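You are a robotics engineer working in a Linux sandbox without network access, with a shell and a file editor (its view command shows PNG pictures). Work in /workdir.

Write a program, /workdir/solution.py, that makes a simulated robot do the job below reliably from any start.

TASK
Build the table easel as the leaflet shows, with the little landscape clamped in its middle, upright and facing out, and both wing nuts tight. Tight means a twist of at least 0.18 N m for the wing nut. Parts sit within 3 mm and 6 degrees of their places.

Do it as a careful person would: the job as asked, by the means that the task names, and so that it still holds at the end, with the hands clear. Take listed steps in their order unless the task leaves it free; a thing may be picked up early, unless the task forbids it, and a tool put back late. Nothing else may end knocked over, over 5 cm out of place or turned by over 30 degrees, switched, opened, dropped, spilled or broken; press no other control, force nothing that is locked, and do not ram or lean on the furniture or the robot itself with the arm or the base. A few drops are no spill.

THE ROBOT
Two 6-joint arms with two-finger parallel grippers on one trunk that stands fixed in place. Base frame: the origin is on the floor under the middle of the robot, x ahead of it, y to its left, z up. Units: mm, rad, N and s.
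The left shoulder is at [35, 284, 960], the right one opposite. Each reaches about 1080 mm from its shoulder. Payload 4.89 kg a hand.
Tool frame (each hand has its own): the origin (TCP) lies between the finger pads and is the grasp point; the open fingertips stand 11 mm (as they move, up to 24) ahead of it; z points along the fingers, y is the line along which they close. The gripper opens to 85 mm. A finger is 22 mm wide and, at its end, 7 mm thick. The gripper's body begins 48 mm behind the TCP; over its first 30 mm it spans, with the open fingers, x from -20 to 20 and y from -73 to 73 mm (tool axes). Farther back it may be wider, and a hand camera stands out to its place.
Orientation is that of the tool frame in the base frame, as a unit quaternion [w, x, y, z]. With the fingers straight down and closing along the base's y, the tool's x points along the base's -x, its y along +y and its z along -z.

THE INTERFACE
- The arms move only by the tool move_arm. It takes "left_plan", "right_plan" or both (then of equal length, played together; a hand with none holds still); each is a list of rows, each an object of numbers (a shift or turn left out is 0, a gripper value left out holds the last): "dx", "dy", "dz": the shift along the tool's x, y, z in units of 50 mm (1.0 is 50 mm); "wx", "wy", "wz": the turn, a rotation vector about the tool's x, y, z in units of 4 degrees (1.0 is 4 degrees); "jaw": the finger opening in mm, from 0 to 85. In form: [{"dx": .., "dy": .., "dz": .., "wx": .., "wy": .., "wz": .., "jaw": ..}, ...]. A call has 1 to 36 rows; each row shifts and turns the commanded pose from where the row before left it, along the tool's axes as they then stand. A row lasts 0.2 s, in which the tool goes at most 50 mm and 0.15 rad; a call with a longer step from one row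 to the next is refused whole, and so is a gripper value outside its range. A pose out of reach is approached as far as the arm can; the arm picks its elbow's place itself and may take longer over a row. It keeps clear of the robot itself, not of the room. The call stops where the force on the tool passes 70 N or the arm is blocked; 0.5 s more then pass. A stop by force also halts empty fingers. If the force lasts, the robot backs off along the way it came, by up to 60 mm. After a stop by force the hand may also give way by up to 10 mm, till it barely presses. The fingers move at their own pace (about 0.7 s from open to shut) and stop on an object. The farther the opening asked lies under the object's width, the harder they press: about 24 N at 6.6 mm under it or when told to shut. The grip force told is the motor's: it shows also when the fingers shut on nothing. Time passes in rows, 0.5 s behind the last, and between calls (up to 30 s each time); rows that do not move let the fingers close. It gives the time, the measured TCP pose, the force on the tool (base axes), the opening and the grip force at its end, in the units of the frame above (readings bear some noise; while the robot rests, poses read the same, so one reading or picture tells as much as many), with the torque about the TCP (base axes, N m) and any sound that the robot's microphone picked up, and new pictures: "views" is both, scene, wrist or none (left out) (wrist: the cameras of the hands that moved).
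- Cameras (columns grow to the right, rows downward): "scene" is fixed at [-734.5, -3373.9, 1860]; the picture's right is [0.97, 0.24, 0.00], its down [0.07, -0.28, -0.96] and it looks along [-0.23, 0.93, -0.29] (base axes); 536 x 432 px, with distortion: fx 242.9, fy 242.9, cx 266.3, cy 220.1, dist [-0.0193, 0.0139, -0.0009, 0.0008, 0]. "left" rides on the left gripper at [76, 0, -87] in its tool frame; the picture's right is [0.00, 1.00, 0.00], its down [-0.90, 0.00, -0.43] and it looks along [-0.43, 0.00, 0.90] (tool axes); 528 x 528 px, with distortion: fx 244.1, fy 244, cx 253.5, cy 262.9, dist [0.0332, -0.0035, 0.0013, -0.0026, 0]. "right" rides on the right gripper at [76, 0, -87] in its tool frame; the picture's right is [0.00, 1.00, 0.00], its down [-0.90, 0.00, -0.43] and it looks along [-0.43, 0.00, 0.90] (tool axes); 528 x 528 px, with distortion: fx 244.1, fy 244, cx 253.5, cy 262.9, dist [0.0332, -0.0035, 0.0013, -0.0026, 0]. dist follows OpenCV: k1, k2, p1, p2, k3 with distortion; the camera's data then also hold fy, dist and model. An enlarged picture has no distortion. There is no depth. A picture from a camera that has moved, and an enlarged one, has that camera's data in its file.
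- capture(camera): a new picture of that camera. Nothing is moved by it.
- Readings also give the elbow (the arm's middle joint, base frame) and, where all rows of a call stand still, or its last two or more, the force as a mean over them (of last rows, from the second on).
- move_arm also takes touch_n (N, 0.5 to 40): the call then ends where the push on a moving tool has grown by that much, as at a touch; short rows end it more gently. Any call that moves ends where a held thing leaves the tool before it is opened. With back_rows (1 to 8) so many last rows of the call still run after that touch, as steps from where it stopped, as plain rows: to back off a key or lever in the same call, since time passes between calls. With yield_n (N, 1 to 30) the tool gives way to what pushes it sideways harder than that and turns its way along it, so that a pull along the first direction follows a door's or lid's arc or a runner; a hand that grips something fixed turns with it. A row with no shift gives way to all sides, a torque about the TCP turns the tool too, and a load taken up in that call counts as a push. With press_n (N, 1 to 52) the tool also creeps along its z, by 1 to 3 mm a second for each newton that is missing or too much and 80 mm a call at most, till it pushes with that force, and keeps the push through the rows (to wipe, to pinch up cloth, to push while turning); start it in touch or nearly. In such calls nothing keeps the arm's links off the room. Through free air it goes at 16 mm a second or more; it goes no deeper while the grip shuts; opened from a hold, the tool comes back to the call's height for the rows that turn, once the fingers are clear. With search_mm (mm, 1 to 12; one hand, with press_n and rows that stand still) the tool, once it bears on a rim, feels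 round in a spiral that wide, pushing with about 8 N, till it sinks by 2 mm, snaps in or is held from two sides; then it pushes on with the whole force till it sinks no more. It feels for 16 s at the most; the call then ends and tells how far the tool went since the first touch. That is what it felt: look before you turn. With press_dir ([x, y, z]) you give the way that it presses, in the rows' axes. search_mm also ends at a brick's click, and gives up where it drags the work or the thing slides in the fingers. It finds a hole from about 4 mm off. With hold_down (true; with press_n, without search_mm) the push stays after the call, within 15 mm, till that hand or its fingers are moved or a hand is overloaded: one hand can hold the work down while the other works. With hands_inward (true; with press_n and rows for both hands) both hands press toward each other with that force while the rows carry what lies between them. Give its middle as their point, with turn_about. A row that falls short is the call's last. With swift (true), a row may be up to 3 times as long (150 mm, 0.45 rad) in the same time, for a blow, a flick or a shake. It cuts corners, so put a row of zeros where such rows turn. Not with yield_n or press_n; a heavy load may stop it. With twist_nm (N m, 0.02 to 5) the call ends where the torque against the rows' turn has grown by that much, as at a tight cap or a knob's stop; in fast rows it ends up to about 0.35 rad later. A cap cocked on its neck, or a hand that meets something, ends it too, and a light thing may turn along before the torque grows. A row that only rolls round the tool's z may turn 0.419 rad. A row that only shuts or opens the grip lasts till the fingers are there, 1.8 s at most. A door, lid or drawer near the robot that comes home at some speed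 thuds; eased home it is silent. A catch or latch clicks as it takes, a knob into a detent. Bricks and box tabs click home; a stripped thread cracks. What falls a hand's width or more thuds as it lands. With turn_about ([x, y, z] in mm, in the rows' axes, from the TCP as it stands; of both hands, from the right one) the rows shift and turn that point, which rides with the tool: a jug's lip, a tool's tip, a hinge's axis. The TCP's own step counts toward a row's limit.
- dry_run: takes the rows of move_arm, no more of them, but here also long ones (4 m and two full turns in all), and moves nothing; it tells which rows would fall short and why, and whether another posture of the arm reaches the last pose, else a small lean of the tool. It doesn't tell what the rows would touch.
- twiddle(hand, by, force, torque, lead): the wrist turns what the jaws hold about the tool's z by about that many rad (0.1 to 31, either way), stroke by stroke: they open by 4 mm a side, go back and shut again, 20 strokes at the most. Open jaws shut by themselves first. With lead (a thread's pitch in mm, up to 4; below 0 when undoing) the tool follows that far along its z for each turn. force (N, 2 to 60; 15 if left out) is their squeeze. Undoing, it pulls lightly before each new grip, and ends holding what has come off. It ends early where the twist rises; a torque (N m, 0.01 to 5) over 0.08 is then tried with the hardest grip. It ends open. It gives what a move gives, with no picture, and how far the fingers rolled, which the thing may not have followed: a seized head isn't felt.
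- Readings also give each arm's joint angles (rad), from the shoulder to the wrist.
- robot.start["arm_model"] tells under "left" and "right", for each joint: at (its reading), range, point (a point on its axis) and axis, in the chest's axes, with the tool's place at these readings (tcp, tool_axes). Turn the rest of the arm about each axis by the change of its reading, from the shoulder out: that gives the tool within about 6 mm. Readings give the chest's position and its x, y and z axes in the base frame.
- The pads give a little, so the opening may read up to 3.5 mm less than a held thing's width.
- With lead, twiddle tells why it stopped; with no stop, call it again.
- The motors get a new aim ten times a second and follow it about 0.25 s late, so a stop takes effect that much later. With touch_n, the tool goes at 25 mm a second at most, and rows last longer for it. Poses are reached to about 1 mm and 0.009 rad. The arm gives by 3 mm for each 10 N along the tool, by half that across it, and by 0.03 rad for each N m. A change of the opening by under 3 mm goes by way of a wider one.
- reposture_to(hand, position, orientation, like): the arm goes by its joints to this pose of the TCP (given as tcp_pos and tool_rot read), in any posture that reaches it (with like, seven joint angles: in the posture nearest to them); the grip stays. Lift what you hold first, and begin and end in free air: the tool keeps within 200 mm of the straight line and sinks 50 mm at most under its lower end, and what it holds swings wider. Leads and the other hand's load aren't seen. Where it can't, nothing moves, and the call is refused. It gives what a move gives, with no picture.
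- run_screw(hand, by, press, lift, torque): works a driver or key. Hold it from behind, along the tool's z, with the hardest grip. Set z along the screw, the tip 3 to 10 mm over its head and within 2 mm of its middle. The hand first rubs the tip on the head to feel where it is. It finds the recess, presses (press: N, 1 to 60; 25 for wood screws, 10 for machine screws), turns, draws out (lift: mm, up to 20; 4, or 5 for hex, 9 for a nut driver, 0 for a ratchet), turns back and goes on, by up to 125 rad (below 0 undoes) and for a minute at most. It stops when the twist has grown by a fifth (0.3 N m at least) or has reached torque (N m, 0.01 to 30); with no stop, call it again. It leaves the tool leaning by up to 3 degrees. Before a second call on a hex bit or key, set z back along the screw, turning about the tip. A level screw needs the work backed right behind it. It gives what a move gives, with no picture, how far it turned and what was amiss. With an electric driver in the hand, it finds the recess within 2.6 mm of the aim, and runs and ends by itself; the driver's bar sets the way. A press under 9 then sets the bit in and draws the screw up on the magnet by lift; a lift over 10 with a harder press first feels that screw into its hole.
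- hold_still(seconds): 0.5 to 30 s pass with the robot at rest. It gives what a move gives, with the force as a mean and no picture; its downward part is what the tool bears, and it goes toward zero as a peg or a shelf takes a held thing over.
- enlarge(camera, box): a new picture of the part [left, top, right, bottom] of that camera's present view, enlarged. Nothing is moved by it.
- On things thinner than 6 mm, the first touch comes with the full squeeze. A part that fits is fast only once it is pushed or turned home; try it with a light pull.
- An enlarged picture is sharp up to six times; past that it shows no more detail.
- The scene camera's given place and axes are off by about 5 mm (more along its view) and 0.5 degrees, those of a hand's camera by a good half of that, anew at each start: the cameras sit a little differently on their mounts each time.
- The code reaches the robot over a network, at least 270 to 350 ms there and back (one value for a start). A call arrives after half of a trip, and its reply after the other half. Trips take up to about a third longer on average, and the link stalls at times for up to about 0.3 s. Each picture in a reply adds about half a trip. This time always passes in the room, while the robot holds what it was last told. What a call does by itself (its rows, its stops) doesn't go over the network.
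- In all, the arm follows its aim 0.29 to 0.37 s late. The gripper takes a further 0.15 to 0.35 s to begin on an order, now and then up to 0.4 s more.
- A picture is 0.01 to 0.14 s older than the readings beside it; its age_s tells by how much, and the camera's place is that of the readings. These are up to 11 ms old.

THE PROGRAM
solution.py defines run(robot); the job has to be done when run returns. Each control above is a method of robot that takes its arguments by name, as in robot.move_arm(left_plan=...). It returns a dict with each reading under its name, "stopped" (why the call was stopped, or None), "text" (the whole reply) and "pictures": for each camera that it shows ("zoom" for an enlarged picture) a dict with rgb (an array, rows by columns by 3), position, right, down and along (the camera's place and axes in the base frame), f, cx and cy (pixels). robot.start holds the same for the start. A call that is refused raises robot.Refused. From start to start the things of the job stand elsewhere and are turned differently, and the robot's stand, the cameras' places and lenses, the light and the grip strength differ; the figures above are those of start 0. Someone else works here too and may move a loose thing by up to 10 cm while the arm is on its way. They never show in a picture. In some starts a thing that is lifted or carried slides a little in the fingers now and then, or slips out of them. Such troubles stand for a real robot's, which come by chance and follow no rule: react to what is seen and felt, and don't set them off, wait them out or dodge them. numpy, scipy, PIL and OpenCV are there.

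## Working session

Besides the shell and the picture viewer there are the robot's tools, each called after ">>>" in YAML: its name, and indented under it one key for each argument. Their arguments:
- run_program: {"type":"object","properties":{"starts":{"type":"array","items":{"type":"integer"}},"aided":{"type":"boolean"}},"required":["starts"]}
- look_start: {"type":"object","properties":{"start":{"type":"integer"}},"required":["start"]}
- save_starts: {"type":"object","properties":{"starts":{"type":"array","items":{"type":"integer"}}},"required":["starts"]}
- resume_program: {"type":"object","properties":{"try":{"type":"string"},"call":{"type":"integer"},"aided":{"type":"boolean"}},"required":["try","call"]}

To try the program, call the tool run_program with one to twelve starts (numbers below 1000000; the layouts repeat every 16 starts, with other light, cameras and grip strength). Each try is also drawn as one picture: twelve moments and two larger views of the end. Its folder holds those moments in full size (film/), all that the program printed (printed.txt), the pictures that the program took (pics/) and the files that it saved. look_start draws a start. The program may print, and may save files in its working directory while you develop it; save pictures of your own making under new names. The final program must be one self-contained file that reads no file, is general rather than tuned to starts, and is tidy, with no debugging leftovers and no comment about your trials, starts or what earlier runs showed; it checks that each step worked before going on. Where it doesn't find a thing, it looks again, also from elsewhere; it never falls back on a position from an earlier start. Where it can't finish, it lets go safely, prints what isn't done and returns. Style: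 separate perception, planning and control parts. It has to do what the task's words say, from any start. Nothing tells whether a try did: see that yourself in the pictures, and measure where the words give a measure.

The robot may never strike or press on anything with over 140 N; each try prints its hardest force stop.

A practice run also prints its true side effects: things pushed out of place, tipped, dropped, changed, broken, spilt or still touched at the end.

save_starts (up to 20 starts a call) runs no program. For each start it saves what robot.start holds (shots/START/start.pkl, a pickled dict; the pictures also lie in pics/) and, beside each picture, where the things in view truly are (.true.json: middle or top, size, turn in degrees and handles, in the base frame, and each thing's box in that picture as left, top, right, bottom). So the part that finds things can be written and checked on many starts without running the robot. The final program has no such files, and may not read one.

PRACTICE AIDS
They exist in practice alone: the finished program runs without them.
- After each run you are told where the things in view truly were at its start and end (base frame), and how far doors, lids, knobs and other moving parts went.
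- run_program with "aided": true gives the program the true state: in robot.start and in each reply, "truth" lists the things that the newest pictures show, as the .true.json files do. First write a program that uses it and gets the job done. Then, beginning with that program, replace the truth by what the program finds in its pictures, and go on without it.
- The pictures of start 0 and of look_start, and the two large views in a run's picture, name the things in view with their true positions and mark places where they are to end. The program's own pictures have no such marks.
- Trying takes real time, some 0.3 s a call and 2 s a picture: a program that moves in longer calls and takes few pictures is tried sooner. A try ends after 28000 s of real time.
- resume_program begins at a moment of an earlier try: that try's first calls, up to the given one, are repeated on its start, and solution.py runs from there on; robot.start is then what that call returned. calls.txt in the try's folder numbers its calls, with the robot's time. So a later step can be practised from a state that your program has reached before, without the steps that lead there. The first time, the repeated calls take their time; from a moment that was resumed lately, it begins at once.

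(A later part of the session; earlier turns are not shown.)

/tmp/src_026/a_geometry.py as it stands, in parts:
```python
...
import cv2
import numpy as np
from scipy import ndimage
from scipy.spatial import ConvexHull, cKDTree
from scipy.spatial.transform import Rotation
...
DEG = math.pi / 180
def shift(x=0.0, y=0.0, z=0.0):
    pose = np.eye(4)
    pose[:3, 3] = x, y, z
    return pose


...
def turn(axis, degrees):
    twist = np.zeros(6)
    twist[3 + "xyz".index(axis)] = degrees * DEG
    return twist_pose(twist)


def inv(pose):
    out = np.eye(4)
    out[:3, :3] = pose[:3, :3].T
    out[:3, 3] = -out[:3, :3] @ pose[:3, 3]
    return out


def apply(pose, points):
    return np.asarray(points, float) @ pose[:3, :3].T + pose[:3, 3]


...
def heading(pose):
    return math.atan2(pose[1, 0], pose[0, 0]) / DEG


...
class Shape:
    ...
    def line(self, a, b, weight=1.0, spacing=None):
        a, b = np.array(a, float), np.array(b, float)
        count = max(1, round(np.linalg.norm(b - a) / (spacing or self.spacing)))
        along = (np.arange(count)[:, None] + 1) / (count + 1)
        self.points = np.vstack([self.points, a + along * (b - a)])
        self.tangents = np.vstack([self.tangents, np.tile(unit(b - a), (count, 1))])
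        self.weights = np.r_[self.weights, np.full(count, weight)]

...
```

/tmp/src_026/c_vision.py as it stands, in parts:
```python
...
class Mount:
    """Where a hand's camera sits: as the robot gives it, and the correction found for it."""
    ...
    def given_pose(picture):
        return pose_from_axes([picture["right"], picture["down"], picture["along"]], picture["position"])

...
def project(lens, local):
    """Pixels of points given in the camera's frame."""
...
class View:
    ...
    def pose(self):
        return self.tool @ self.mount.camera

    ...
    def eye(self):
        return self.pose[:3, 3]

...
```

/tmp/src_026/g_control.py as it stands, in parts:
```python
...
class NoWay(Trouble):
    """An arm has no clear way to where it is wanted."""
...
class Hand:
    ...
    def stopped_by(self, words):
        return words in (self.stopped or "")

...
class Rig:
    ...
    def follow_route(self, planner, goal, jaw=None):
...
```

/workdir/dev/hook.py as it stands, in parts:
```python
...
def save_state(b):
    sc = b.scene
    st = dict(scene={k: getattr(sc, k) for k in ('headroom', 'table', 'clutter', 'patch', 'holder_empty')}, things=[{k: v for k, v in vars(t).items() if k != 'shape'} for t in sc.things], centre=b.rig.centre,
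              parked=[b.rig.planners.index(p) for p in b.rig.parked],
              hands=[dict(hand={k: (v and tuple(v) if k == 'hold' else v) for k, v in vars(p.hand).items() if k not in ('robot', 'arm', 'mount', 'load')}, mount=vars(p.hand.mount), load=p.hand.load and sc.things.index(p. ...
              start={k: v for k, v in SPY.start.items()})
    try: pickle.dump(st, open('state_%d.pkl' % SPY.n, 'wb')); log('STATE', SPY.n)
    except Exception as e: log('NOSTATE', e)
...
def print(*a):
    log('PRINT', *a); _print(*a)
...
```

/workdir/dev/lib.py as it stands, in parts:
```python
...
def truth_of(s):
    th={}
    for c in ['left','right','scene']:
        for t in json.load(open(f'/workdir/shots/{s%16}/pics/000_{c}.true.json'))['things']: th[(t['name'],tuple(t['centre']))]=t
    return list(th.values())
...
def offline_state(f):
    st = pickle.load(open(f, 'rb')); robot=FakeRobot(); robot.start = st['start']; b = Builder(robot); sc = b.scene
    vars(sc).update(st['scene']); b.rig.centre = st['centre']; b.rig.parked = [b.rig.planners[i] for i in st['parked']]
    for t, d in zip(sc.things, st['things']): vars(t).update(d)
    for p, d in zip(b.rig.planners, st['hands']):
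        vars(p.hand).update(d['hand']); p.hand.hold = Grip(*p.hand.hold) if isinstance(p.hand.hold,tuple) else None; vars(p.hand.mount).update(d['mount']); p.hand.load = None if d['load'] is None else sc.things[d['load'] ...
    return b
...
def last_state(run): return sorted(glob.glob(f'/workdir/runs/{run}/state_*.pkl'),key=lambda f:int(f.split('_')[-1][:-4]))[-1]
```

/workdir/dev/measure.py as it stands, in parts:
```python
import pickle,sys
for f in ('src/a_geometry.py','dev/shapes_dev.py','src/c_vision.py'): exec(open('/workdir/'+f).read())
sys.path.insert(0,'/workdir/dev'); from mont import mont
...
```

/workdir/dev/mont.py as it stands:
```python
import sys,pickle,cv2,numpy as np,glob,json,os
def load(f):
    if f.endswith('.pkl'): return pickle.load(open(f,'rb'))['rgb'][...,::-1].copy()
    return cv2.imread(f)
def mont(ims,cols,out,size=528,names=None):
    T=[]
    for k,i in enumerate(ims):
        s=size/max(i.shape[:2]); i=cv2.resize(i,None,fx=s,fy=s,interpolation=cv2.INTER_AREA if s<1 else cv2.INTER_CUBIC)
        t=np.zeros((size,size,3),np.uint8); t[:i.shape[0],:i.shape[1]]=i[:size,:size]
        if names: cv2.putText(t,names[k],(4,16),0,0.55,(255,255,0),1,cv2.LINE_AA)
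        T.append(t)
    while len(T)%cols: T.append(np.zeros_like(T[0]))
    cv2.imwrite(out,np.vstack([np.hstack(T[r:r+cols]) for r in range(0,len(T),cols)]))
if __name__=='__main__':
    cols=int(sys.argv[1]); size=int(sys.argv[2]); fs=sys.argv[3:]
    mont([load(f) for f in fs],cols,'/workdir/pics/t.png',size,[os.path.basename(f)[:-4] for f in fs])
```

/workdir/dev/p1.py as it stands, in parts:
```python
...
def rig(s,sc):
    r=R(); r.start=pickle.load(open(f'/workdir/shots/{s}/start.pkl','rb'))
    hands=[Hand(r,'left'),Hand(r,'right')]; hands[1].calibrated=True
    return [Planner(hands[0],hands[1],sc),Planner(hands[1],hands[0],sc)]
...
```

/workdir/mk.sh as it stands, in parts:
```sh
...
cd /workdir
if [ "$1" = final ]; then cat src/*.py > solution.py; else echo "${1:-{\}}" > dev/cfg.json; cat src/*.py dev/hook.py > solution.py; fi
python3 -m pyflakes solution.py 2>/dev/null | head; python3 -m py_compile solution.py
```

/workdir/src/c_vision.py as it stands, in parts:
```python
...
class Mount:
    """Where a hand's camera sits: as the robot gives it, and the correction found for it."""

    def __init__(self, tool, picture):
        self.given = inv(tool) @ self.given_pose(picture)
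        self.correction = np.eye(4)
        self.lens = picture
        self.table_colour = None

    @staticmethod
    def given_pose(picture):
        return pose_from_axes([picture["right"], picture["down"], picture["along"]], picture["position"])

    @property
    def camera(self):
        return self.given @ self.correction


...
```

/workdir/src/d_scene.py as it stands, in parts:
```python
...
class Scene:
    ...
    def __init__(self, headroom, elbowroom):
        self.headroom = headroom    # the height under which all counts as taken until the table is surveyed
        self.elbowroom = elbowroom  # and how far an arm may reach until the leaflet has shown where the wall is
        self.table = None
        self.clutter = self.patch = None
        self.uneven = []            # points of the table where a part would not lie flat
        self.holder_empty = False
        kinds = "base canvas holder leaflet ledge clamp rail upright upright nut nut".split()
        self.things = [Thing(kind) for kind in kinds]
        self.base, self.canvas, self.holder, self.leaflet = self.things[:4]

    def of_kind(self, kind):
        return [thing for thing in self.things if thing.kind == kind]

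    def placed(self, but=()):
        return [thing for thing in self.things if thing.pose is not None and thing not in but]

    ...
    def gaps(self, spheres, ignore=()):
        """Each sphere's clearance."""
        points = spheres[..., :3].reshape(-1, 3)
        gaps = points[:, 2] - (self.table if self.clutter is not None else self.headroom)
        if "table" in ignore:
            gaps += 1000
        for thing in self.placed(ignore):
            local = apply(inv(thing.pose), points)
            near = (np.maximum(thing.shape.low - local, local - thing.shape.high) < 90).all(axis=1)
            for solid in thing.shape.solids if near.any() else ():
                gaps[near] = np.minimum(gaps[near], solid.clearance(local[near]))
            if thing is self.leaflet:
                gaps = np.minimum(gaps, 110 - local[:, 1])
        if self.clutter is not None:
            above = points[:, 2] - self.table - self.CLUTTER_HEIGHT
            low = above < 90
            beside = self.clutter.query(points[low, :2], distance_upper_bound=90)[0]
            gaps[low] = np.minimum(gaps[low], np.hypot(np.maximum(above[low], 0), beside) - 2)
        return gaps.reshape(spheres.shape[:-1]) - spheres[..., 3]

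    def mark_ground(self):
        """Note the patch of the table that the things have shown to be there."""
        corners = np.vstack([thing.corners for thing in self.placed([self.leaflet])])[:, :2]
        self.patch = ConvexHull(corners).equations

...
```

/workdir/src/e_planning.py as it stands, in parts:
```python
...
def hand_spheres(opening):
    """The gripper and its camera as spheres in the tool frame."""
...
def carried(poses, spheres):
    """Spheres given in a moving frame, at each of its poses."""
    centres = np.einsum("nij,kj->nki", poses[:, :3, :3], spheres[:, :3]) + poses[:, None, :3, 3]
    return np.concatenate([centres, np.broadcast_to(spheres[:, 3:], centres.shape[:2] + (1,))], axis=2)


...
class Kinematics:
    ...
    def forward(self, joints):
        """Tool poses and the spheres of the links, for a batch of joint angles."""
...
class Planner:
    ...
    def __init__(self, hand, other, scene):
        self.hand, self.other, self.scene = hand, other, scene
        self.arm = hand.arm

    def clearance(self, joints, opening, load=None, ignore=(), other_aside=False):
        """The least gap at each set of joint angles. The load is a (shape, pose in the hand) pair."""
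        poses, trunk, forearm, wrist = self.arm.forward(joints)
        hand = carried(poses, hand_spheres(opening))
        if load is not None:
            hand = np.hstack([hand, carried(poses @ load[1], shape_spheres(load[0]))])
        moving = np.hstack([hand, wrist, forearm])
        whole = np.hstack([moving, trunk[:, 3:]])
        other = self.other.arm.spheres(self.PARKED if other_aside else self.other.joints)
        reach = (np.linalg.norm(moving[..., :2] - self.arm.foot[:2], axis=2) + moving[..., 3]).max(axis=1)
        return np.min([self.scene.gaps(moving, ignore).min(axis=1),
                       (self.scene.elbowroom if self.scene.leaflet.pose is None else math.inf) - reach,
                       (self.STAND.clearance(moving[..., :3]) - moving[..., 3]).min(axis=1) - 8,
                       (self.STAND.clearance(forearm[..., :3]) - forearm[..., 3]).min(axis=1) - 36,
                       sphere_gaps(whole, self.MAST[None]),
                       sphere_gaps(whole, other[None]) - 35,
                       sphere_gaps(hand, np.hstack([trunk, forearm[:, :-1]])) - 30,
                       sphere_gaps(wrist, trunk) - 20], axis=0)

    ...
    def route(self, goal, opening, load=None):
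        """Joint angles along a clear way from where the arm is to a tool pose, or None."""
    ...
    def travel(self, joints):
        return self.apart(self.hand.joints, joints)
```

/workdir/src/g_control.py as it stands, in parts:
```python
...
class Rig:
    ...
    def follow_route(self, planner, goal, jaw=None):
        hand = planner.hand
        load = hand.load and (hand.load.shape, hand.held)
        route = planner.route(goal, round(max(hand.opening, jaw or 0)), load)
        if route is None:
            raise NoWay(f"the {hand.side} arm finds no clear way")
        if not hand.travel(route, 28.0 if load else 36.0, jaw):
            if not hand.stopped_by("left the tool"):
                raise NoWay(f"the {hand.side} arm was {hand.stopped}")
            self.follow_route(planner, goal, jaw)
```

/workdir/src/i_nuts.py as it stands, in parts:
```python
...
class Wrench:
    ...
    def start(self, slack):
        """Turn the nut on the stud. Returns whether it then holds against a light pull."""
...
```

View /workdir/runs/031_start3/film.png

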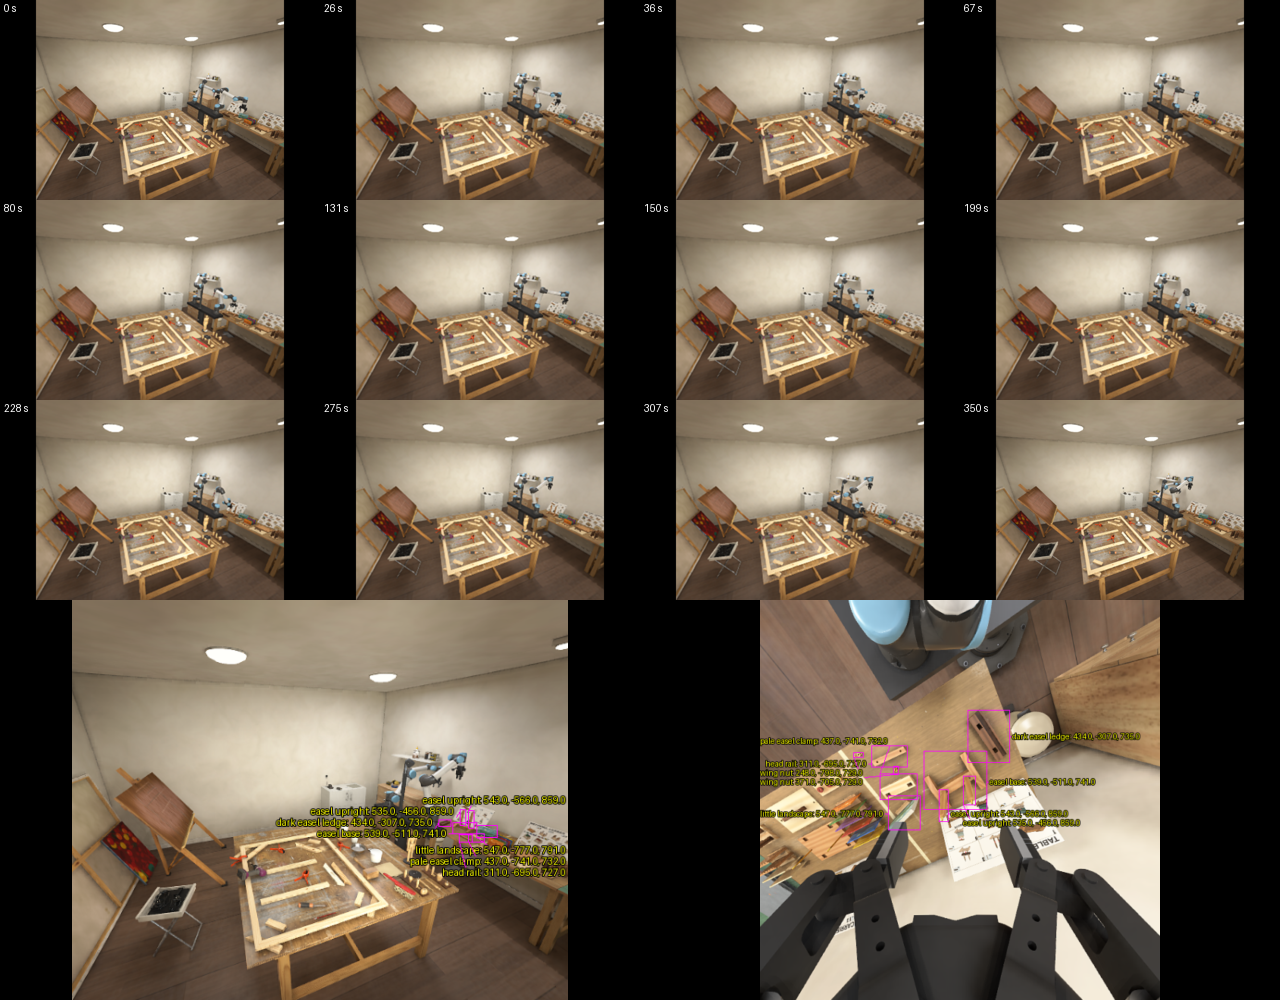

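```bash
cd /workdir && ls runs/031_start3/film runs/031_start3/pics | head -80 | tr '\n' ' '; echo; grep "fit base" runs/031_start10/log.txt | sed 's/.*tilt//' | tr '\n' ' '; echo; python3 - <<'E'
import cv2,glob
f=sorted(glob.glob('/workdir/runs/031_start3/film/*'))
ims=[cv2.imread(x) for x in (f[0],f[-1] if 'end' not in f[-1] else f[11])]
print([i.shape for i in ims], f)
E
```

```text
runs/031_start3/film: 00_0s.png 01_26s.png 02_36s.png 03_67s.png 04_80s.png 05_131s.png 06_150s.png 07_199s.png 08_228s.png 09_275s.png 10_307s.png 11_350s.png  runs/031_start3/pics: 000_left.json 000_left.png 000_right.json 000_right.png 000_scene.json 000_scene.png 004_right.json 004_right.png 007_right.json 007_right.png 010_right.json 010_right.png 013_right.json 013_right.png 015_right.json 015_right.png 019_right.json 019_right.png 020_zoom.json 020_zoom.png 023_right.json 023_right.png 024_zoom.json 024_zoom.png 027_right.json 027_right.png 028_zoom.json 028_zoom.png 031_right.json 031_right.png 032_zoom.json 032_zoom.png 035_right.json 035_right.png 036_zoom.json 036_zoom.png 039_right.json 039_right.png 041_right.json 041_right.png 044_right.json 044_right.png 047_right.json 047_right.png 049_right.json 049_right.png 052_right.json 052_right.png 056_right.json 056_right.png 059_zoom.json 059_zoom.png 066_right.json 066_right.png 067_zoom.json 067_zoom.png 076_right.json 076_right.png 079_zoom.json 079_zoom.png 086_right.json 086_right.png 087_zoom.json 087_zoom.png 096_right.json 
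 0.0/0  0.0/0  0.0/0  0.0/0  0.0/0  0.0/0  0.0/0  0.0/0  0.0/0  0.0/0  0.0/0  0.0/0  0.0/0  0.0/0  0.0/0  0.0/0  0.0/0  0.0/0  0.1/0  0.1/0  0.1/0  0.2/0  0.2/0  0.3/0  0.3/0  0.5/0  0.5/0  0.9/0  0.9/0  1.6/0  2.7/0  2.7/0  4.7/0  8.2/0 
[(400, 640, 3), (400, 640, 3)] ['/workdir/runs/031_start3/film/00_0s.png', '/workdir/runs/031_start3/film/01_26s.png', '/workdir/runs/031_start3/film/02_36s.png', '/workdir/runs/031_start3/film/03_67s.png', '/workdir/runs/031_start3/film/04_80s.png', '/workdir/runs/031_start3/film/05_131s.png', '/workdir/runs/031_start3/film/06_150s.png', '/workdir/runs/031_start3/film/07_199s.png', '/workdir/runs/031_start3/film/08_228s.png', '/workdir/runs/031_start3/film/09_275s.png', '/workdir/runs/031_start3/film/10_307s.png', '/workdir/runs/031_start3/film/11_350s.png']
```

```bash
cd /workdir && ls runs/031_start3/pics/*left.png | tr '\n' ' '; python3 - <<'E'
import cv2,glob,numpy as np
a=cv2.imread('/workdir/runs/031_start3/film/11_350s.png')[60:260,380:640]; a=cv2.resize(a,None,fx=2.64,fy=2.64,interpolation=cv2.INTER_CUBIC)
b=cv2.imread('/workdir/runs/031_start3/pics/000_left.png')
c=cv2.imread('/workdir/runs/031_start3/pics/000_scene.png')
print(a.shape,b.shape,c.shape)
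cv2.imwrite('/workdir/pics/t.png',np.hstack([a[:528],b]))
E
cat runs/031_start3/pics/000_left.json; cat dev/lib.py
```

```text
runs/031_start3/pics/000_left.png runs/031_start3/pics/107_left.png runs/031_start3/pics/110_left.png runs/031_start3/pics/114_left.png runs/031_start3/pics/117_left.png runs/031_start3/pics/120_left.png runs/031_start3/pics/130_left.png (528, 686, 3) (528, 528, 3) (432, 536, 3)
{"position": [395.2, -43.2, 1077.8], "right": [-0.0009, 1.0, 0.0002], "down": [0.9026, 0.0008, 0.4304], "along": [0.4304, 0.0006, -0.9026], "f": 244.1, "cx": 253.5, "cy": 262.9, "fy": 244.0, "dist": [0.0332, -0.0035, 0.0013, -0.0026, 0], "model": "radial", "age_s": 0.044}import sys, glob, json, pickle, time
sys.path.insert(0,'/workdir/dev')
from mont import mont
for f in sorted(glob.glob('/workdir/src/*.py')): exec(compile(open(f).read(),f,'exec'))
np.set_printoptions(precision=2,suppress=True,linewidth=160)
def truth_of(s):
    th={}
    for c in ['left','right','scene']:
        for t in json.load(open(f'/workdir/shots/{s%16}/pics/000_{c}.true.json'))['things']: th[(t['name'],tuple(t['centre']))]=t
    return list(th.values())
def draw(shape,pose,view,blockers=(),im=None):
    im=np.asarray(view.lens['rgb'])[...,::-1].copy() if im is None else im
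    e=Edges(shape,pose,view,blockers)
    if len(e.points)==0: return im
    o,s=e.match(1.5)
    for p,oo,ss in zip(e.pixels,o,s):
        cv2.circle(im,tuple(np.rint(p*16).astype(int)),14,(0,255,0) if abs(oo)<1.8*e.slack and ss>.2 else (0,0,255),-1,cv2.LINE_AA,4)
    return im
def load_survey(s):
    d=pickle.load(open(f'/workdir/data/s{s}.pkl','rb')); st=d['start']; side=d['main']
    m=Mount(pose_from_axes(st['arm_model'][side]['tool_axes'],st[side+'_tcp_pos']),st['pictures'][side])
    return d,m,[View(p,m,85) for p in d['wide']],[View(p,m,85) for p in d['zoom']]
def load_fits(run):
    F=pickle.load(open(f'/workdir/runs/{run}/fits.pkl','rb')); cache={}
    for f in F:
        vs=[]
        for lens,given,corr,col,op in f['views']:
            if id(lens) not in cache:
                m=Mount.__new__(Mount); m.given,m.correction,m.table_colour,m.lens=given,corr,col,lens
                cache[id(lens)]=View(lens,m,op)
            vs.append(cache[id(lens)])
        f['views']=vs; f['shape']=SHAPES[f['kind']]; f['blockers']=[(SHAPES[k],p) for k,p in f['blockers']]
    return F
class FakeRobot: pass
def offline_state(f):
    st = pickle.load(open(f, 'rb')); robot=FakeRobot(); robot.start = st['start']; b = Builder(robot); sc = b.scene
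    vars(sc).update(st['scene']); b.rig.centre = st['centre']; b.rig.parked = [b.rig.planners[i] for i in st['parked']]
    for t, d in zip(sc.things, st['things']): vars(t).update(d)
    for p, d in zip(b.rig.planners, st['hands']):
        vars(p.hand).update(d['hand']); p.hand.hold = Grip(*p.hand.hold) if isinstance(p.hand.hold,tuple) else None; vars(p.hand.mount).update(d['mount']); p.hand.load = None if d['load'] is None else sc.things[d['load']]
    return b
from PIL import Image
def run_views(run, b, lo=1, hi=10**6, zoom=False):
    out=[]
    for f in sorted(glob.glob(f'/workdir/runs/{run}/pics/*.png')):
        n,cam=f.split('/')[-1][:-4].split('_')[:2]
        if not lo<=int(n)<=hi or cam not in ('left','right'): continue
        j=json.load(open(f[:-4]+'.json')); j['rgb']=np.array(Image.open(f).convert('RGB'))
        hand=b.rig.planners[cam=='right'].hand
        j={**hand.mount.lens, **j}
        v=View(j,hand.mount,85); v.n=int(n); out.append(v)
    return out
def pics_by_call(run):
    calls=[int(l.split()[0]) for l in open(f'/workdir/runs/{run}/calls.txt') if l.split() and l.split()[-1] in ('capture','enlarge')]
    fs=[f for f in sorted(glob.glob(f'/workdir/runs/{run}/pics/*.png'),key=lambda f:int(f.split('/')[-1].split('_')[0])) if not f.split('/')[-1].startswith('000')]
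    return dict(zip(calls,fs[-len(calls):])) if len(fs)>=len(calls) else dict(zip(calls[-len(fs):],fs))
def view_of(f,hand,opening):
    j=json.load(open(f[:-4]+'.json')); j['rgb']=np.array(Image.open(f).convert('RGB'))
    return View(j if 'zoom' in f else {**hand.mount.lens,**j},hand.mount,opening)
def last_state(run): return sorted(glob.glob(f'/workdir/runs/{run}/state_*.pkl'),key=lambda f:int(f.split('_')[-1][:-4]))[-1]
```

View /workdir/pics/t.png

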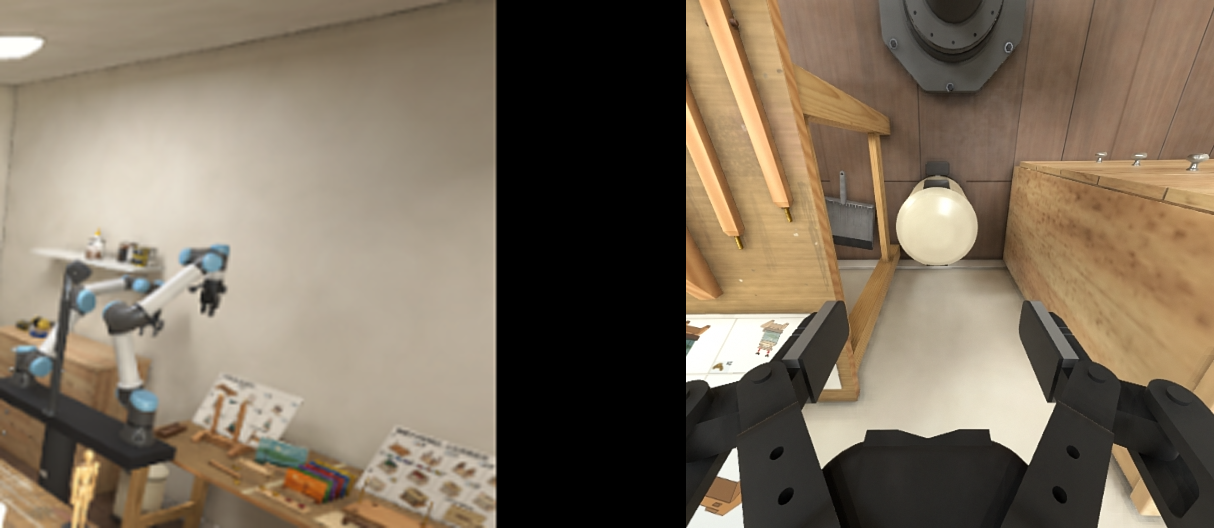

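```bash
cd /workdir && export OMP_NUM_THREADS=1 && cat > dev/w1.py <<'E'
from lib import *
ims=[]
for run in ('031_start3','031_start1'):
    b=offline_state(last_state(run)); sc=b.scene
    print(run,'leaflet',sc.leaflet.pose[:3,3],heading(sc.leaflet.pose), 'robot in leaflet frame', apply(inv(sc.leaflet.pose),(0,0,720)), [apply(inv(sc.leaflet.pose),p.arm.foot) for p in b.rig.planners])
    print('start tcps in leaflet frame',[apply(inv(sc.leaflet.pose),b.rig.planners[0].hand.robot.start[s+'_tcp_pos']) for s in ('left','right')])
    j=json.load(open(f'runs/{run}/pics/000_scene.json')); im=cv2.imread(f'runs/{run}/pics/000_scene.png')
    cam=Mount.given_pose(j)
    # rectify onto wall plane
    xs=np.arange(-1800,1500,3.0); zs=np.arange(1300,-750,-3.0)
    X,Z=np.meshgrid(xs,zs)
    P=apply(sc.leaflet.pose,np.dstack([X,110+0*X,Z]))
    px=project(j,apply(inv(cam),P))
    o=cv2.remap(im,np.float32(px[...,0]),np.float32(px[...,1]),cv2.INTER_CUBIC)
    for x in range(-1500,1500,500): cv2.line(o,(int((x+1800)/3),0),(int((x+1800)/3),20),(0,0,255)); cv2.putText(o,str(x),(int((x+1800)/3),35),0,.5,(0,0,255))
    for z in range(-500,1300,250): cv2.line(o,(0,int((1300-z)/3)),(20,int((1300-z)/3)),(0,0,255)); cv2.putText(o,str(z),(22,int((1300-z)/3)),0,.5,(0,0,255))
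    ims.append(o); print('scene cam in leaflet frame',apply(inv(sc.leaflet.pose),cam[:3,3]))
cv2.imwrite('pics/t.png',np.vstack(ims))
E
python3 dev/w1.py
```

```text
031_start3 leaflet [ 757.93 -454.17  719.77] -90.6226422063219 robot in leaflet frame [-445.9  -762.82    0.23] [array([-866.53, -707.19,  240.23]), array([ -26.58, -698.06,  240.23])]
start tcps in leaflet frame [array([-407.94, -290.08,  270.43]), array([ 468.19, -545.47,  329.23])]
scene cam in leaflet frame [ 1845.98 -2948.14  1295.53]
031_start1 leaflet [899.21 239.85 720.54] -39.303838554423216 robot in leaflet frame [-543.87 -755.18   -0.54] [array([-763.69, -392.09,  239.56]), array([ -231.61, -1042.08,   239.56])]
start tcps in leaflet frame [array([-241.75, -283.13,  311.26]), array([  43.88, -629.05,  343.26])]
scene cam in leaflet frame [ 1855.42 -1408.72  1462.36]
```

View /workdir/pics/t.png

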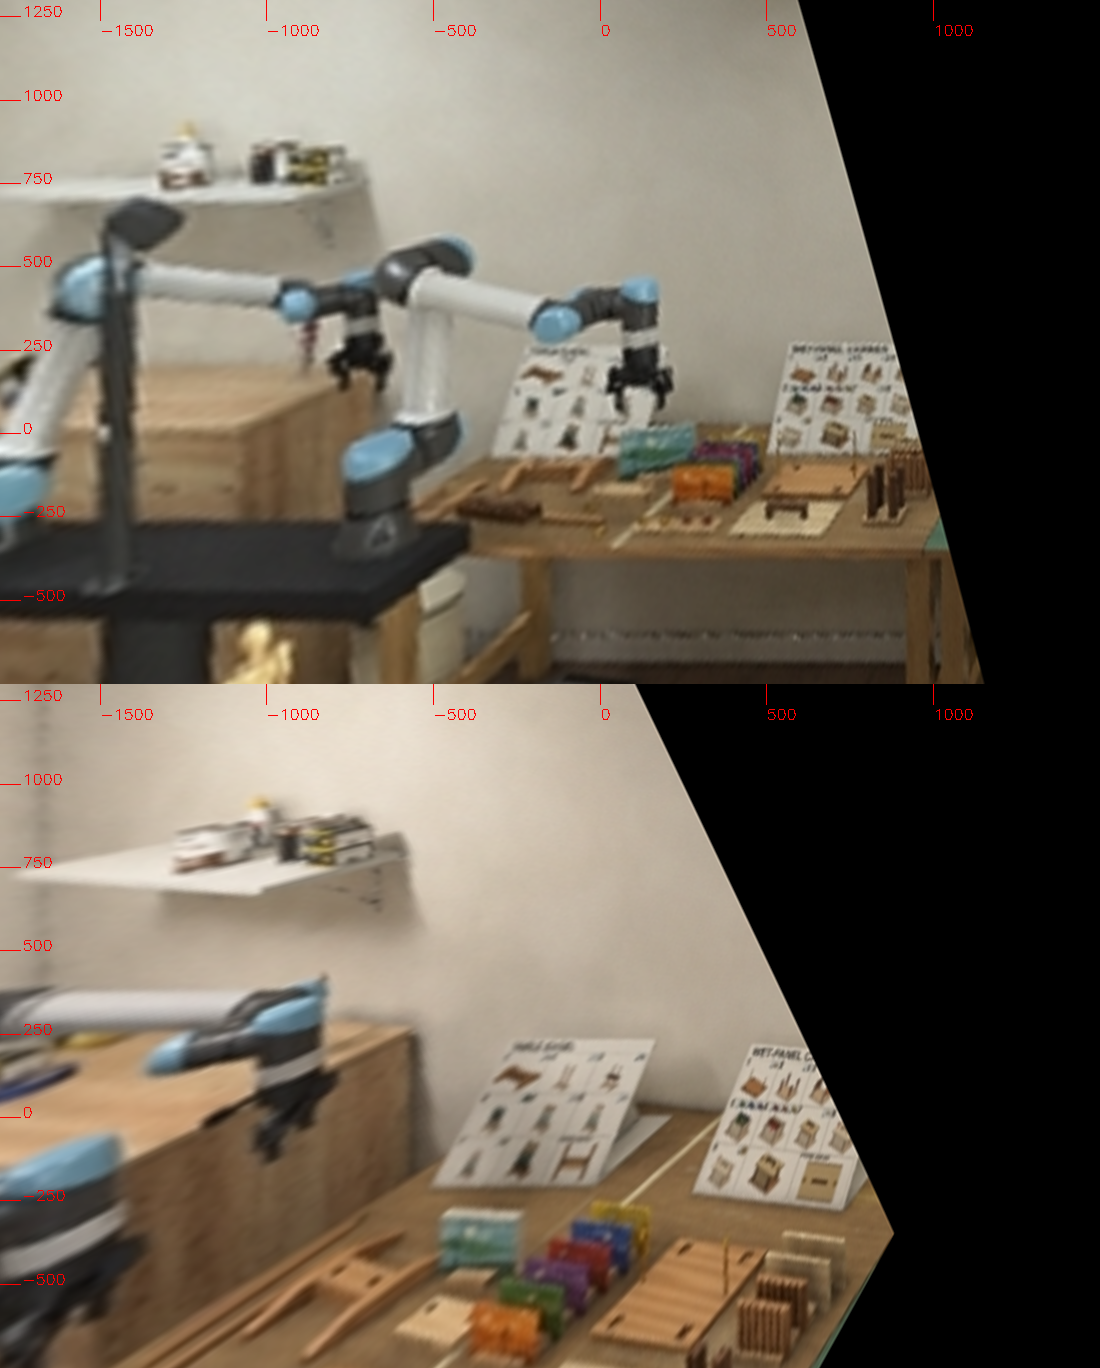

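```bash
cd /workdir && export OMP_NUM_THREADS=1 && python3 - <<'E'
import re
def sub(f,a,b):
    s=open(f).read(); assert s.count(a)==1,(f,a,s.count(a)); open(f,'w').write(s.replace(a,b))
sub('src/a_geometry.py','''def inv(pose):
    out = np.eye(4)
    out[:3, :3] = pose[:3, :3].T
    out[:3, 3] = -out[:3, :3] @ pose[:3, 3]
    return out


''','')
sub('src/a_geometry.py','import numpy as np\n','import numpy as np\nfrom numpy.linalg import inv\n')
sub('src/d_scene.py','''            if thing is self.leaflet:
                gaps = np.minimum(gaps, 110 - local[:, 1])
''','''            if thing is self.leaflet:
                gaps = np.minimum(gaps, self.wall_gaps(local))
''')
sub('src/d_scene.py','''    def mark_ground(self):''','''    @staticmethod
    def wall_gaps(points):
        """Clearance, in the leaflet's frame, from the wall behind it and from shelves and cupboards along that wall."""
        x, y, z = points.T
        along_wall = np.minimum(-170 - y, np.maximum(-390 - y, z - 350))
        return np.minimum(110 - y, np.maximum(660 - np.abs(x), along_wall))

    def mark_ground(self):''')
sub('src/e_planning.py','''        self.arm = hand.arm

''','''        self.arm = hand.arm
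        self.bumps = np.zeros((0, 6))    # joint angles at which the arm has met something unknown

''')
sub('src/e_planning.py','''        return np.min([self.scene.gaps(moving, ignore).min(axis=1),
''','''        from_bumps = np.abs(np.atleast_2d(joints)[:, None] - self.bumps) @ self.SWEEP * 1000
        return np.min([self.scene.gaps(moving, ignore).min(axis=1),
                       from_bumps.min(axis=1, initial=math.inf) - 150,
''')
sub('src/g_control.py','''        if not hand.travel(route, 28.0 if load else 36.0, jaw):
            if not hand.stopped_by("left the tool"):
                raise NoWay(f"the {hand.side} arm was {hand.stopped}")
            self.follow_route(planner, goal, jaw)
''','''        if hand.travel(route, 28.0 if load else 36.0, jaw):
            return
        if not hand.stopped_by("left the tool"):
            trouble = NoWay(f"the {hand.side} arm was {hand.stopped}")
            planner.bumps = np.vstack([planner.bumps, hand.joints])
            reached = np.argmin([planner.travel(joints) for joints in route])
            hand.travel(np.vstack([hand.joints, route[reached::-1][:20]]), 20.0)
            raise trouble
        self.follow_route(planner, goal, jaw)
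''')
E
cat dev/p1.py; cat > dev/w2.py <<'E'
from lib import *
import os
for s in range(16):
    fs=sorted(glob.glob(f'/workdir/runs/0[23]*_start{s}/state_*.pkl'),key=os.path.getmtime)
    b=None
    for f in fs[::-1]:
        try:
            b=offline_state(f)
            if b.scene.leaflet.pose is not None: break
        except Exception as e: pass
    if b is None: print(s,'none'); continue
    sc=b.scene; L=sc.leaflet.pose
    wall=-45 if abs(heading(L)+45)<20 else -90
    T=truth_of(s); br=[np.array(t['centre']) for t in T if t['name']=='brass thumb nut']
    R=turn('z',wall); ref=min(br,key=lambda c:c@R[:3,0]) if br else None
    out=''
    if ref is not None:
        room=shift(ref[0],ref[1],720)@R
        out='leaflet uv %s shelf %s chest %s'%(apply(inv(room),L[:3,3])[:2],apply(inv(L)@room,(-1155,378,740)),apply(inv(L)@room,(-1160,166,230)))
    pk=[]
    for p in b.rig.planners:
        poses,tr,fo,wr=p.arm.forward(p.PARKED); sp=np.vstack([fo[0],wr[0],carried(poses,hand_spheres(85))[0]])
        pk.append(round((sc.wall_gaps(apply(inv(L),sp[:,:3]))-sp[:,3]).min()))
    print(s,'yaw err %.1f'%(heading(L)-wall),out,'parked',pk)
E
python3 dev/w2.py
```

```text
exec(open('/workdir/dev/lib.py').read())
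NAMES={'base':'easel base','upright':'easel upright','ledge':'dark easel ledge','canvas':'little landscape','clamp':'pale easel clamp','rail':'head rail','nut':'wing nut','leaflet':'leaflet'}
cal=pickle.load(open('/workdir/data/cal.pkl','rb'))
import os
def scene_of(s):
    f=f'/workdir/data/scene{s}.pkl'
    sc=Scene(1000,1000)
    if not os.path.exists(f):
        d,m,w,z=load_survey(s); m.correction=cal[s][0]; base=cal[s][1]; m.table_colour=table_colour(w,base[:3,3],720)
        sc.table=base[2,3]; sc.base.pose=base
        lost=sc.find([t for t in sc.things if t.kind!='holder'],w,base[:3,3],520); sc.map_clutter(w)
        print('lost',[t.kind for t in lost],'leaflet',sc.leaflet.pose[:3,3],heading(sc.leaflet.pose),'canvas',heading(sc.canvas.pose))
        pickle.dump((sc.table,[t.pose for t in sc.things],sc.clutter),open(f,'wb'))
    sc.table,poses,sc.clutter=pickle.load(open(f,'rb'))
    for t,p in zip(sc.things,poses): t.pose=p
    sc.mark_ground(); return sc
class R: pass
def rig(s,sc):
    r=R(); r.start=pickle.load(open(f'/workdir/shots/{s}/start.pkl','rb'))
    hands=[Hand(r,'left'),Hand(r,'right')]; hands[1].calibrated=True
    return [Planner(hands[0],hands[1],sc),Planner(hands[1],hands[0],sc)]
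def play(s,flip=0,routes=False):
        sc=scene_of(s); pl=rig(s,sc); ch=Chooser(sc,pl); t0=time.time(); sc.face_from_leaflet()
        sc.base.pose=sc.base.pose@turn('z',flip); out=f'{s} {flip}: '; worst=999
        for p in pl: p.hand.joints=p.PARKED; p.hand.aim=p.arm.tool(p.PARKED)
        for kind in ORDER:
            for k in range(6):
                if not any(t.seat is None for t in sc.of_kind(kind)): break
                th,c=ch.next_carry(kind)
                if c is None:
                    out+=kind[:3].upper()+' NONE | '; th.seat=sc.open_seats(kind)[0]; th.pose=sc.base.pose@th.seat; continue
                tool=th.pose@c.grip.pose; p=c.planner
                out+='%s %s %.1f t%.0f%s| '%(kind[:3],p.hand.side[0],c.cost,pose_slant(tool),' RELAY' if c.seat is None else '')
                p.hand.calibrated=True
                goal=c.goal if c.seat is None else sc.base.pose@c.seat
                for q in (p.arm.solve(tool),p.arm.solve(goal@c.grip.pose)):
                    worst=min(worst,sphere_gaps(p.arm.spheres(q)[None],p.other.arm.spheres(p.PARKED)[None])[0])
                if routes:
                    t1=time.time(); p.other.joints=p.PARKED; p.other.aim=p.other.arm.tool(p.PARKED)
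                    if p.route(tool@shift(z=-STANDOFF),round(c.grip.opening)) is None: out+='NOROUTE1 '
                    p.hand.aim=raised(tool,LIFT); p.hand.joints=p.arm.solve(p.hand.aim); th.pose=None
                    g=raised(goal,LIFT) if c.seat is None else goal@entry_stages(kind,c.seat)[0]
                    r=p.route(g@c.grip.pose,round(c.grip.width),(th.shape,inv(c.grip.pose)))
                    if r is None: out+='NOROUTE2 '
                    if time.time()-t1>6: out+='(%.0fs) '%(time.time()-t1)
                    p.hand.aim=ch.retreat(p,th,goal@c.grip.pose,c.grip.opening)[1]; p.hand.joints=p.arm.solve(p.hand.aim)
                sc.holder_empty|=th is sc.canvas
                th.pose,th.seat=goal,c.seat
        print(out,'other %.0f'%worst,round(time.time()-t0),flush=True)
if __name__=='__main__':
  for s in map(int,sys.argv[2:]): play(s,routes='r' in sys.argv[1],flip=180*('f' in sys.argv[1]))
0 yaw err -2.0 leaflet uv [-364.31  452.02] shelf [-787.71 -100.96  740.45] chest [-785.47 -313.01  230.45] parked [72, 492]
1 yaw err 5.7 leaflet uv [-366.74  466.03] shelf [-793.11   -9.35  739.46] chest [-819.12 -219.81  229.46] parked [26, 523]
2 yaw err -7.9 leaflet uv [-403.59  442.72] shelf [-735.24 -167.99  740.3 ] chest [-710.88 -378.65  230.3 ] parked [274, 430]
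3 yaw err -0.6 leaflet uv [-428.83  468.93] shelf [-725.14  -98.81  740.23] chest [-727.83 -310.86  230.23] parked [192, 462]
4 yaw err 0.4  parked [109, 468]
5 yaw err -1.6 leaflet uv [-370.98  493.76] shelf [-780.47 -137.67  739.99] chest [-779.53 -349.73  229.99] parked [98, 490]
6 yaw err -12.3 leaflet uv [-339.94  449.42] shelf [-781.21 -243.18  740.12] chest [-741.   -451.39  230.12] parked [137, 402]
7 yaw err 7.5 leaflet uv [-316.06  430.95] shelf [-838.69   56.75  740.31] chest [-871.25 -152.79  230.31] parked [-38, 480]
8 yaw err 12.2 leaflet uv [-507.29  414.53] shelf [-640.81  101.15  739.79] chest [-690.49 -105.01  229.79] parked [-4, 429]
9 yaw err 0.1 leaflet uv [-338.81  403.29] shelf [-816.22  -24.29  740.3 ] chest [-821.48 -236.28  230.3 ] parked [33, 540]
10 yaw err 2.9 leaflet uv [-343.72  450.36] shelf [-813.89  -31.42  739.13] chest [-829.56 -242.9   229.13] parked [31, 522]
11 yaw err -0.7 leaflet uv [-290.08  476.4 ] shelf [-863.68 -108.78  739.44] chest [-866.13 -320.83  229.44] parked [201, 441]
12 yaw err -1.8 leaflet uv [-340.29  467.28] shelf [-811.48 -114.99  739.78] chest [-809.78 -327.04  229.78] parked [74, 518]
13 yaw err 4.9 leaflet uv [-383.64  454.07] shelf [-775.05   -9.44  739.72] chest [-798.26 -220.22  229.72] parked [25, 523]
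14 yaw err 3.1 leaflet uv [-369.31  487.32] shelf [-790.48  -66.31  741.57] chest [-807.03 -277.72  231.57] parked [98, 418]
15 yaw err -2.1 leaflet uv [-387.64  482.78] shelf [-762.97 -133.    740.34] chest [-760.15 -345.04  230.34] parked [230, 477]
```

```bash
cd /workdir && export OMP_NUM_THREADS=1 && python3 - <<'E'
def sub(f,a,b):
    s=open(f).read(); assert s.count(a)==1,(f,a,s.count(a)); open(f,'w').write(s.replace(a,b))
sub('src/d_scene.py','''            if thing is self.leaflet:
                gaps = np.minimum(gaps, self.wall_gaps(local))
''','''        if self.wall is not None:
            gaps = np.minimum(gaps, self.wall_gaps(points))
''')
sub('src/d_scene.py','''    @staticmethod
    def wall_gaps(points):
        """Clearance, in the leaflet's frame, from the wall behind it and from shelves and cupboards along that wall."""
        x, y, z = points.T
        along_wall = np.minimum(-170 - y, np.maximum(-390 - y, z - 350))
        return np.minimum(110 - y, np.maximum(660 - np.abs(x), along_wall))

    def mark_ground(self):
        """Note the patch of the table that the things have shown to be there."""
''','''    def wall_gaps(self, points):
        """Clearance from the wall, and from the shelves and cupboards that may line it on either side of the work."""
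        x, y, z = apply(inv(self.wall), points).T
        shelves, cupboards = -150 - y, np.maximum(-370 - y, z - 350)
        return np.minimum(110 - y, np.maximum(630 - np.abs(x), np.minimum(shelves, cupboards)))

    def mark_ground(self):
        """Note the patch of the table that the things have shown to be there, and the wall behind the leaflet.

        The long things lie roughly square to that wall.
        """
        long_things = [inv(self.leaflet.pose) @ thing.pose for thing in self.placed(self.of_kind("nut") + [self.holder])]
        square = np.angle(np.exp(4j * DEG * np.array([heading(pose) for pose in long_things])).sum(), deg=True) / 4
        self.wall = self.leaflet.pose @ turn("z", square)
''')
sub('src/d_scene.py','self.clutter = self.patch = None','self.clutter = self.patch = self.wall = None')
sub('src/e_planning.py','if self.scene.leaflet.pose is None else math.inf','if self.scene.wall is None else math.inf')
sub('dev/hook.py',"('headroom', 'table', 'clutter', 'patch', 'holder_empty')","('headroom', 'table', 'clutter', 'patch', 'holder_empty', 'wall')")
s=open('dev/w2.py').read()
s=s.replace("key=os.path.getmtime)","key=lambda f:(f.split('/')[3],-int(f.split('_')[-1][:-4])))").replace("L=sc.leaflet.pose","sc.mark_ground(); L=sc.wall").replace("sc.wall_gaps(apply(inv(L),sp[:,:3]))","sc.wall_gaps(sp[:,:3])").replace("0[23]*_start","02[46]*_start")
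open('dev/w2.py','w').write(s)
E
python3 dev/w2.py
```

```text
0 yaw err -0.1 leaflet uv [-364.31  452.02] shelf [-790.53  -75.76  740.45] chest [-795.07 -287.77  230.45] parked [62, 489]
1 yaw err 0.5 leaflet uv [-367.16  465.73] shelf [-788.64  -80.29  740.18] chest [-795.64 -292.23  230.18] parked [62, 496]
2 yaw err -2.5 leaflet uv [-403.59  442.72] shelf [-747.88  -97.32  740.3 ] chest [-743.67 -309.34  230.3 ] parked [214, 435]
3 yaw err 0.7 leaflet uv [-429.36  468.88] shelf [-726.68  -82.11  740.76] chest [-734.24 -294.03  230.76] parked [191, 462]
4 yaw err -0.1  parked [96, 466]
5 yaw err -3.7 leaflet uv [-370.98  493.76] shelf [-775.01 -165.65  739.99] chest [-766.44 -377.54  229.99] parked [123, 469]
6 yaw err -0.9 leaflet uv [-339.94  449.42] shelf [-813.78  -84.78  740.12] chest [-815.3  -296.84  230.12] parked [55, 501]
7 yaw err -3.1 leaflet uv [-316.06  430.95] shelf [-834.82  -98.5   740.31] chest [-828.28 -310.46  230.31] parked [58, 495]
8 yaw err 0.5 leaflet uv [-507.29  414.53] shelf [-648.02  -30.57  739.79] chest [-654.97 -242.52  229.79] parked [190, 457]
9 yaw err -1.3 leaflet uv [-338.81  403.29] shelf [-815.44  -43.16  740.3 ] chest [-815.8  -255.22  230.3 ] parked [25, 499]
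10 yaw err 1.7 leaflet uv [-343.88  450.13] shelf [-812.92  -47.72  739.43] chest [-824.29 -259.48  229.43] parked [34, 522]
11 yaw err 2.0 leaflet uv [-290.16  476.65] shelf [-867.74  -68.69  739.86] chest [-880.06 -280.39  229.86] parked [175, 391]
12 yaw err 0.4 leaflet uv [-340.29  467.28] shelf [-815.32  -83.52  739.78] chest [-821.82 -295.48  229.78] parked [60, 521]
13 yaw err 0.6 leaflet uv [-383.64  454.07] shelf [-772.08  -68.39  739.72] chest [-779.19 -280.33  229.72] parked [57, 479]
14 yaw err 1.3 leaflet uv [-369.31  487.32] shelf [-787.93  -91.81  741.57] chest [-797.64 -303.65  231.57] parked [149, 413]
15 yaw err 0.6 leaflet uv [-388.49  482.66] shelf [-767.59  -96.47  740.23] chest [-774.85 -308.41  230.23] parked [206, 441]
```

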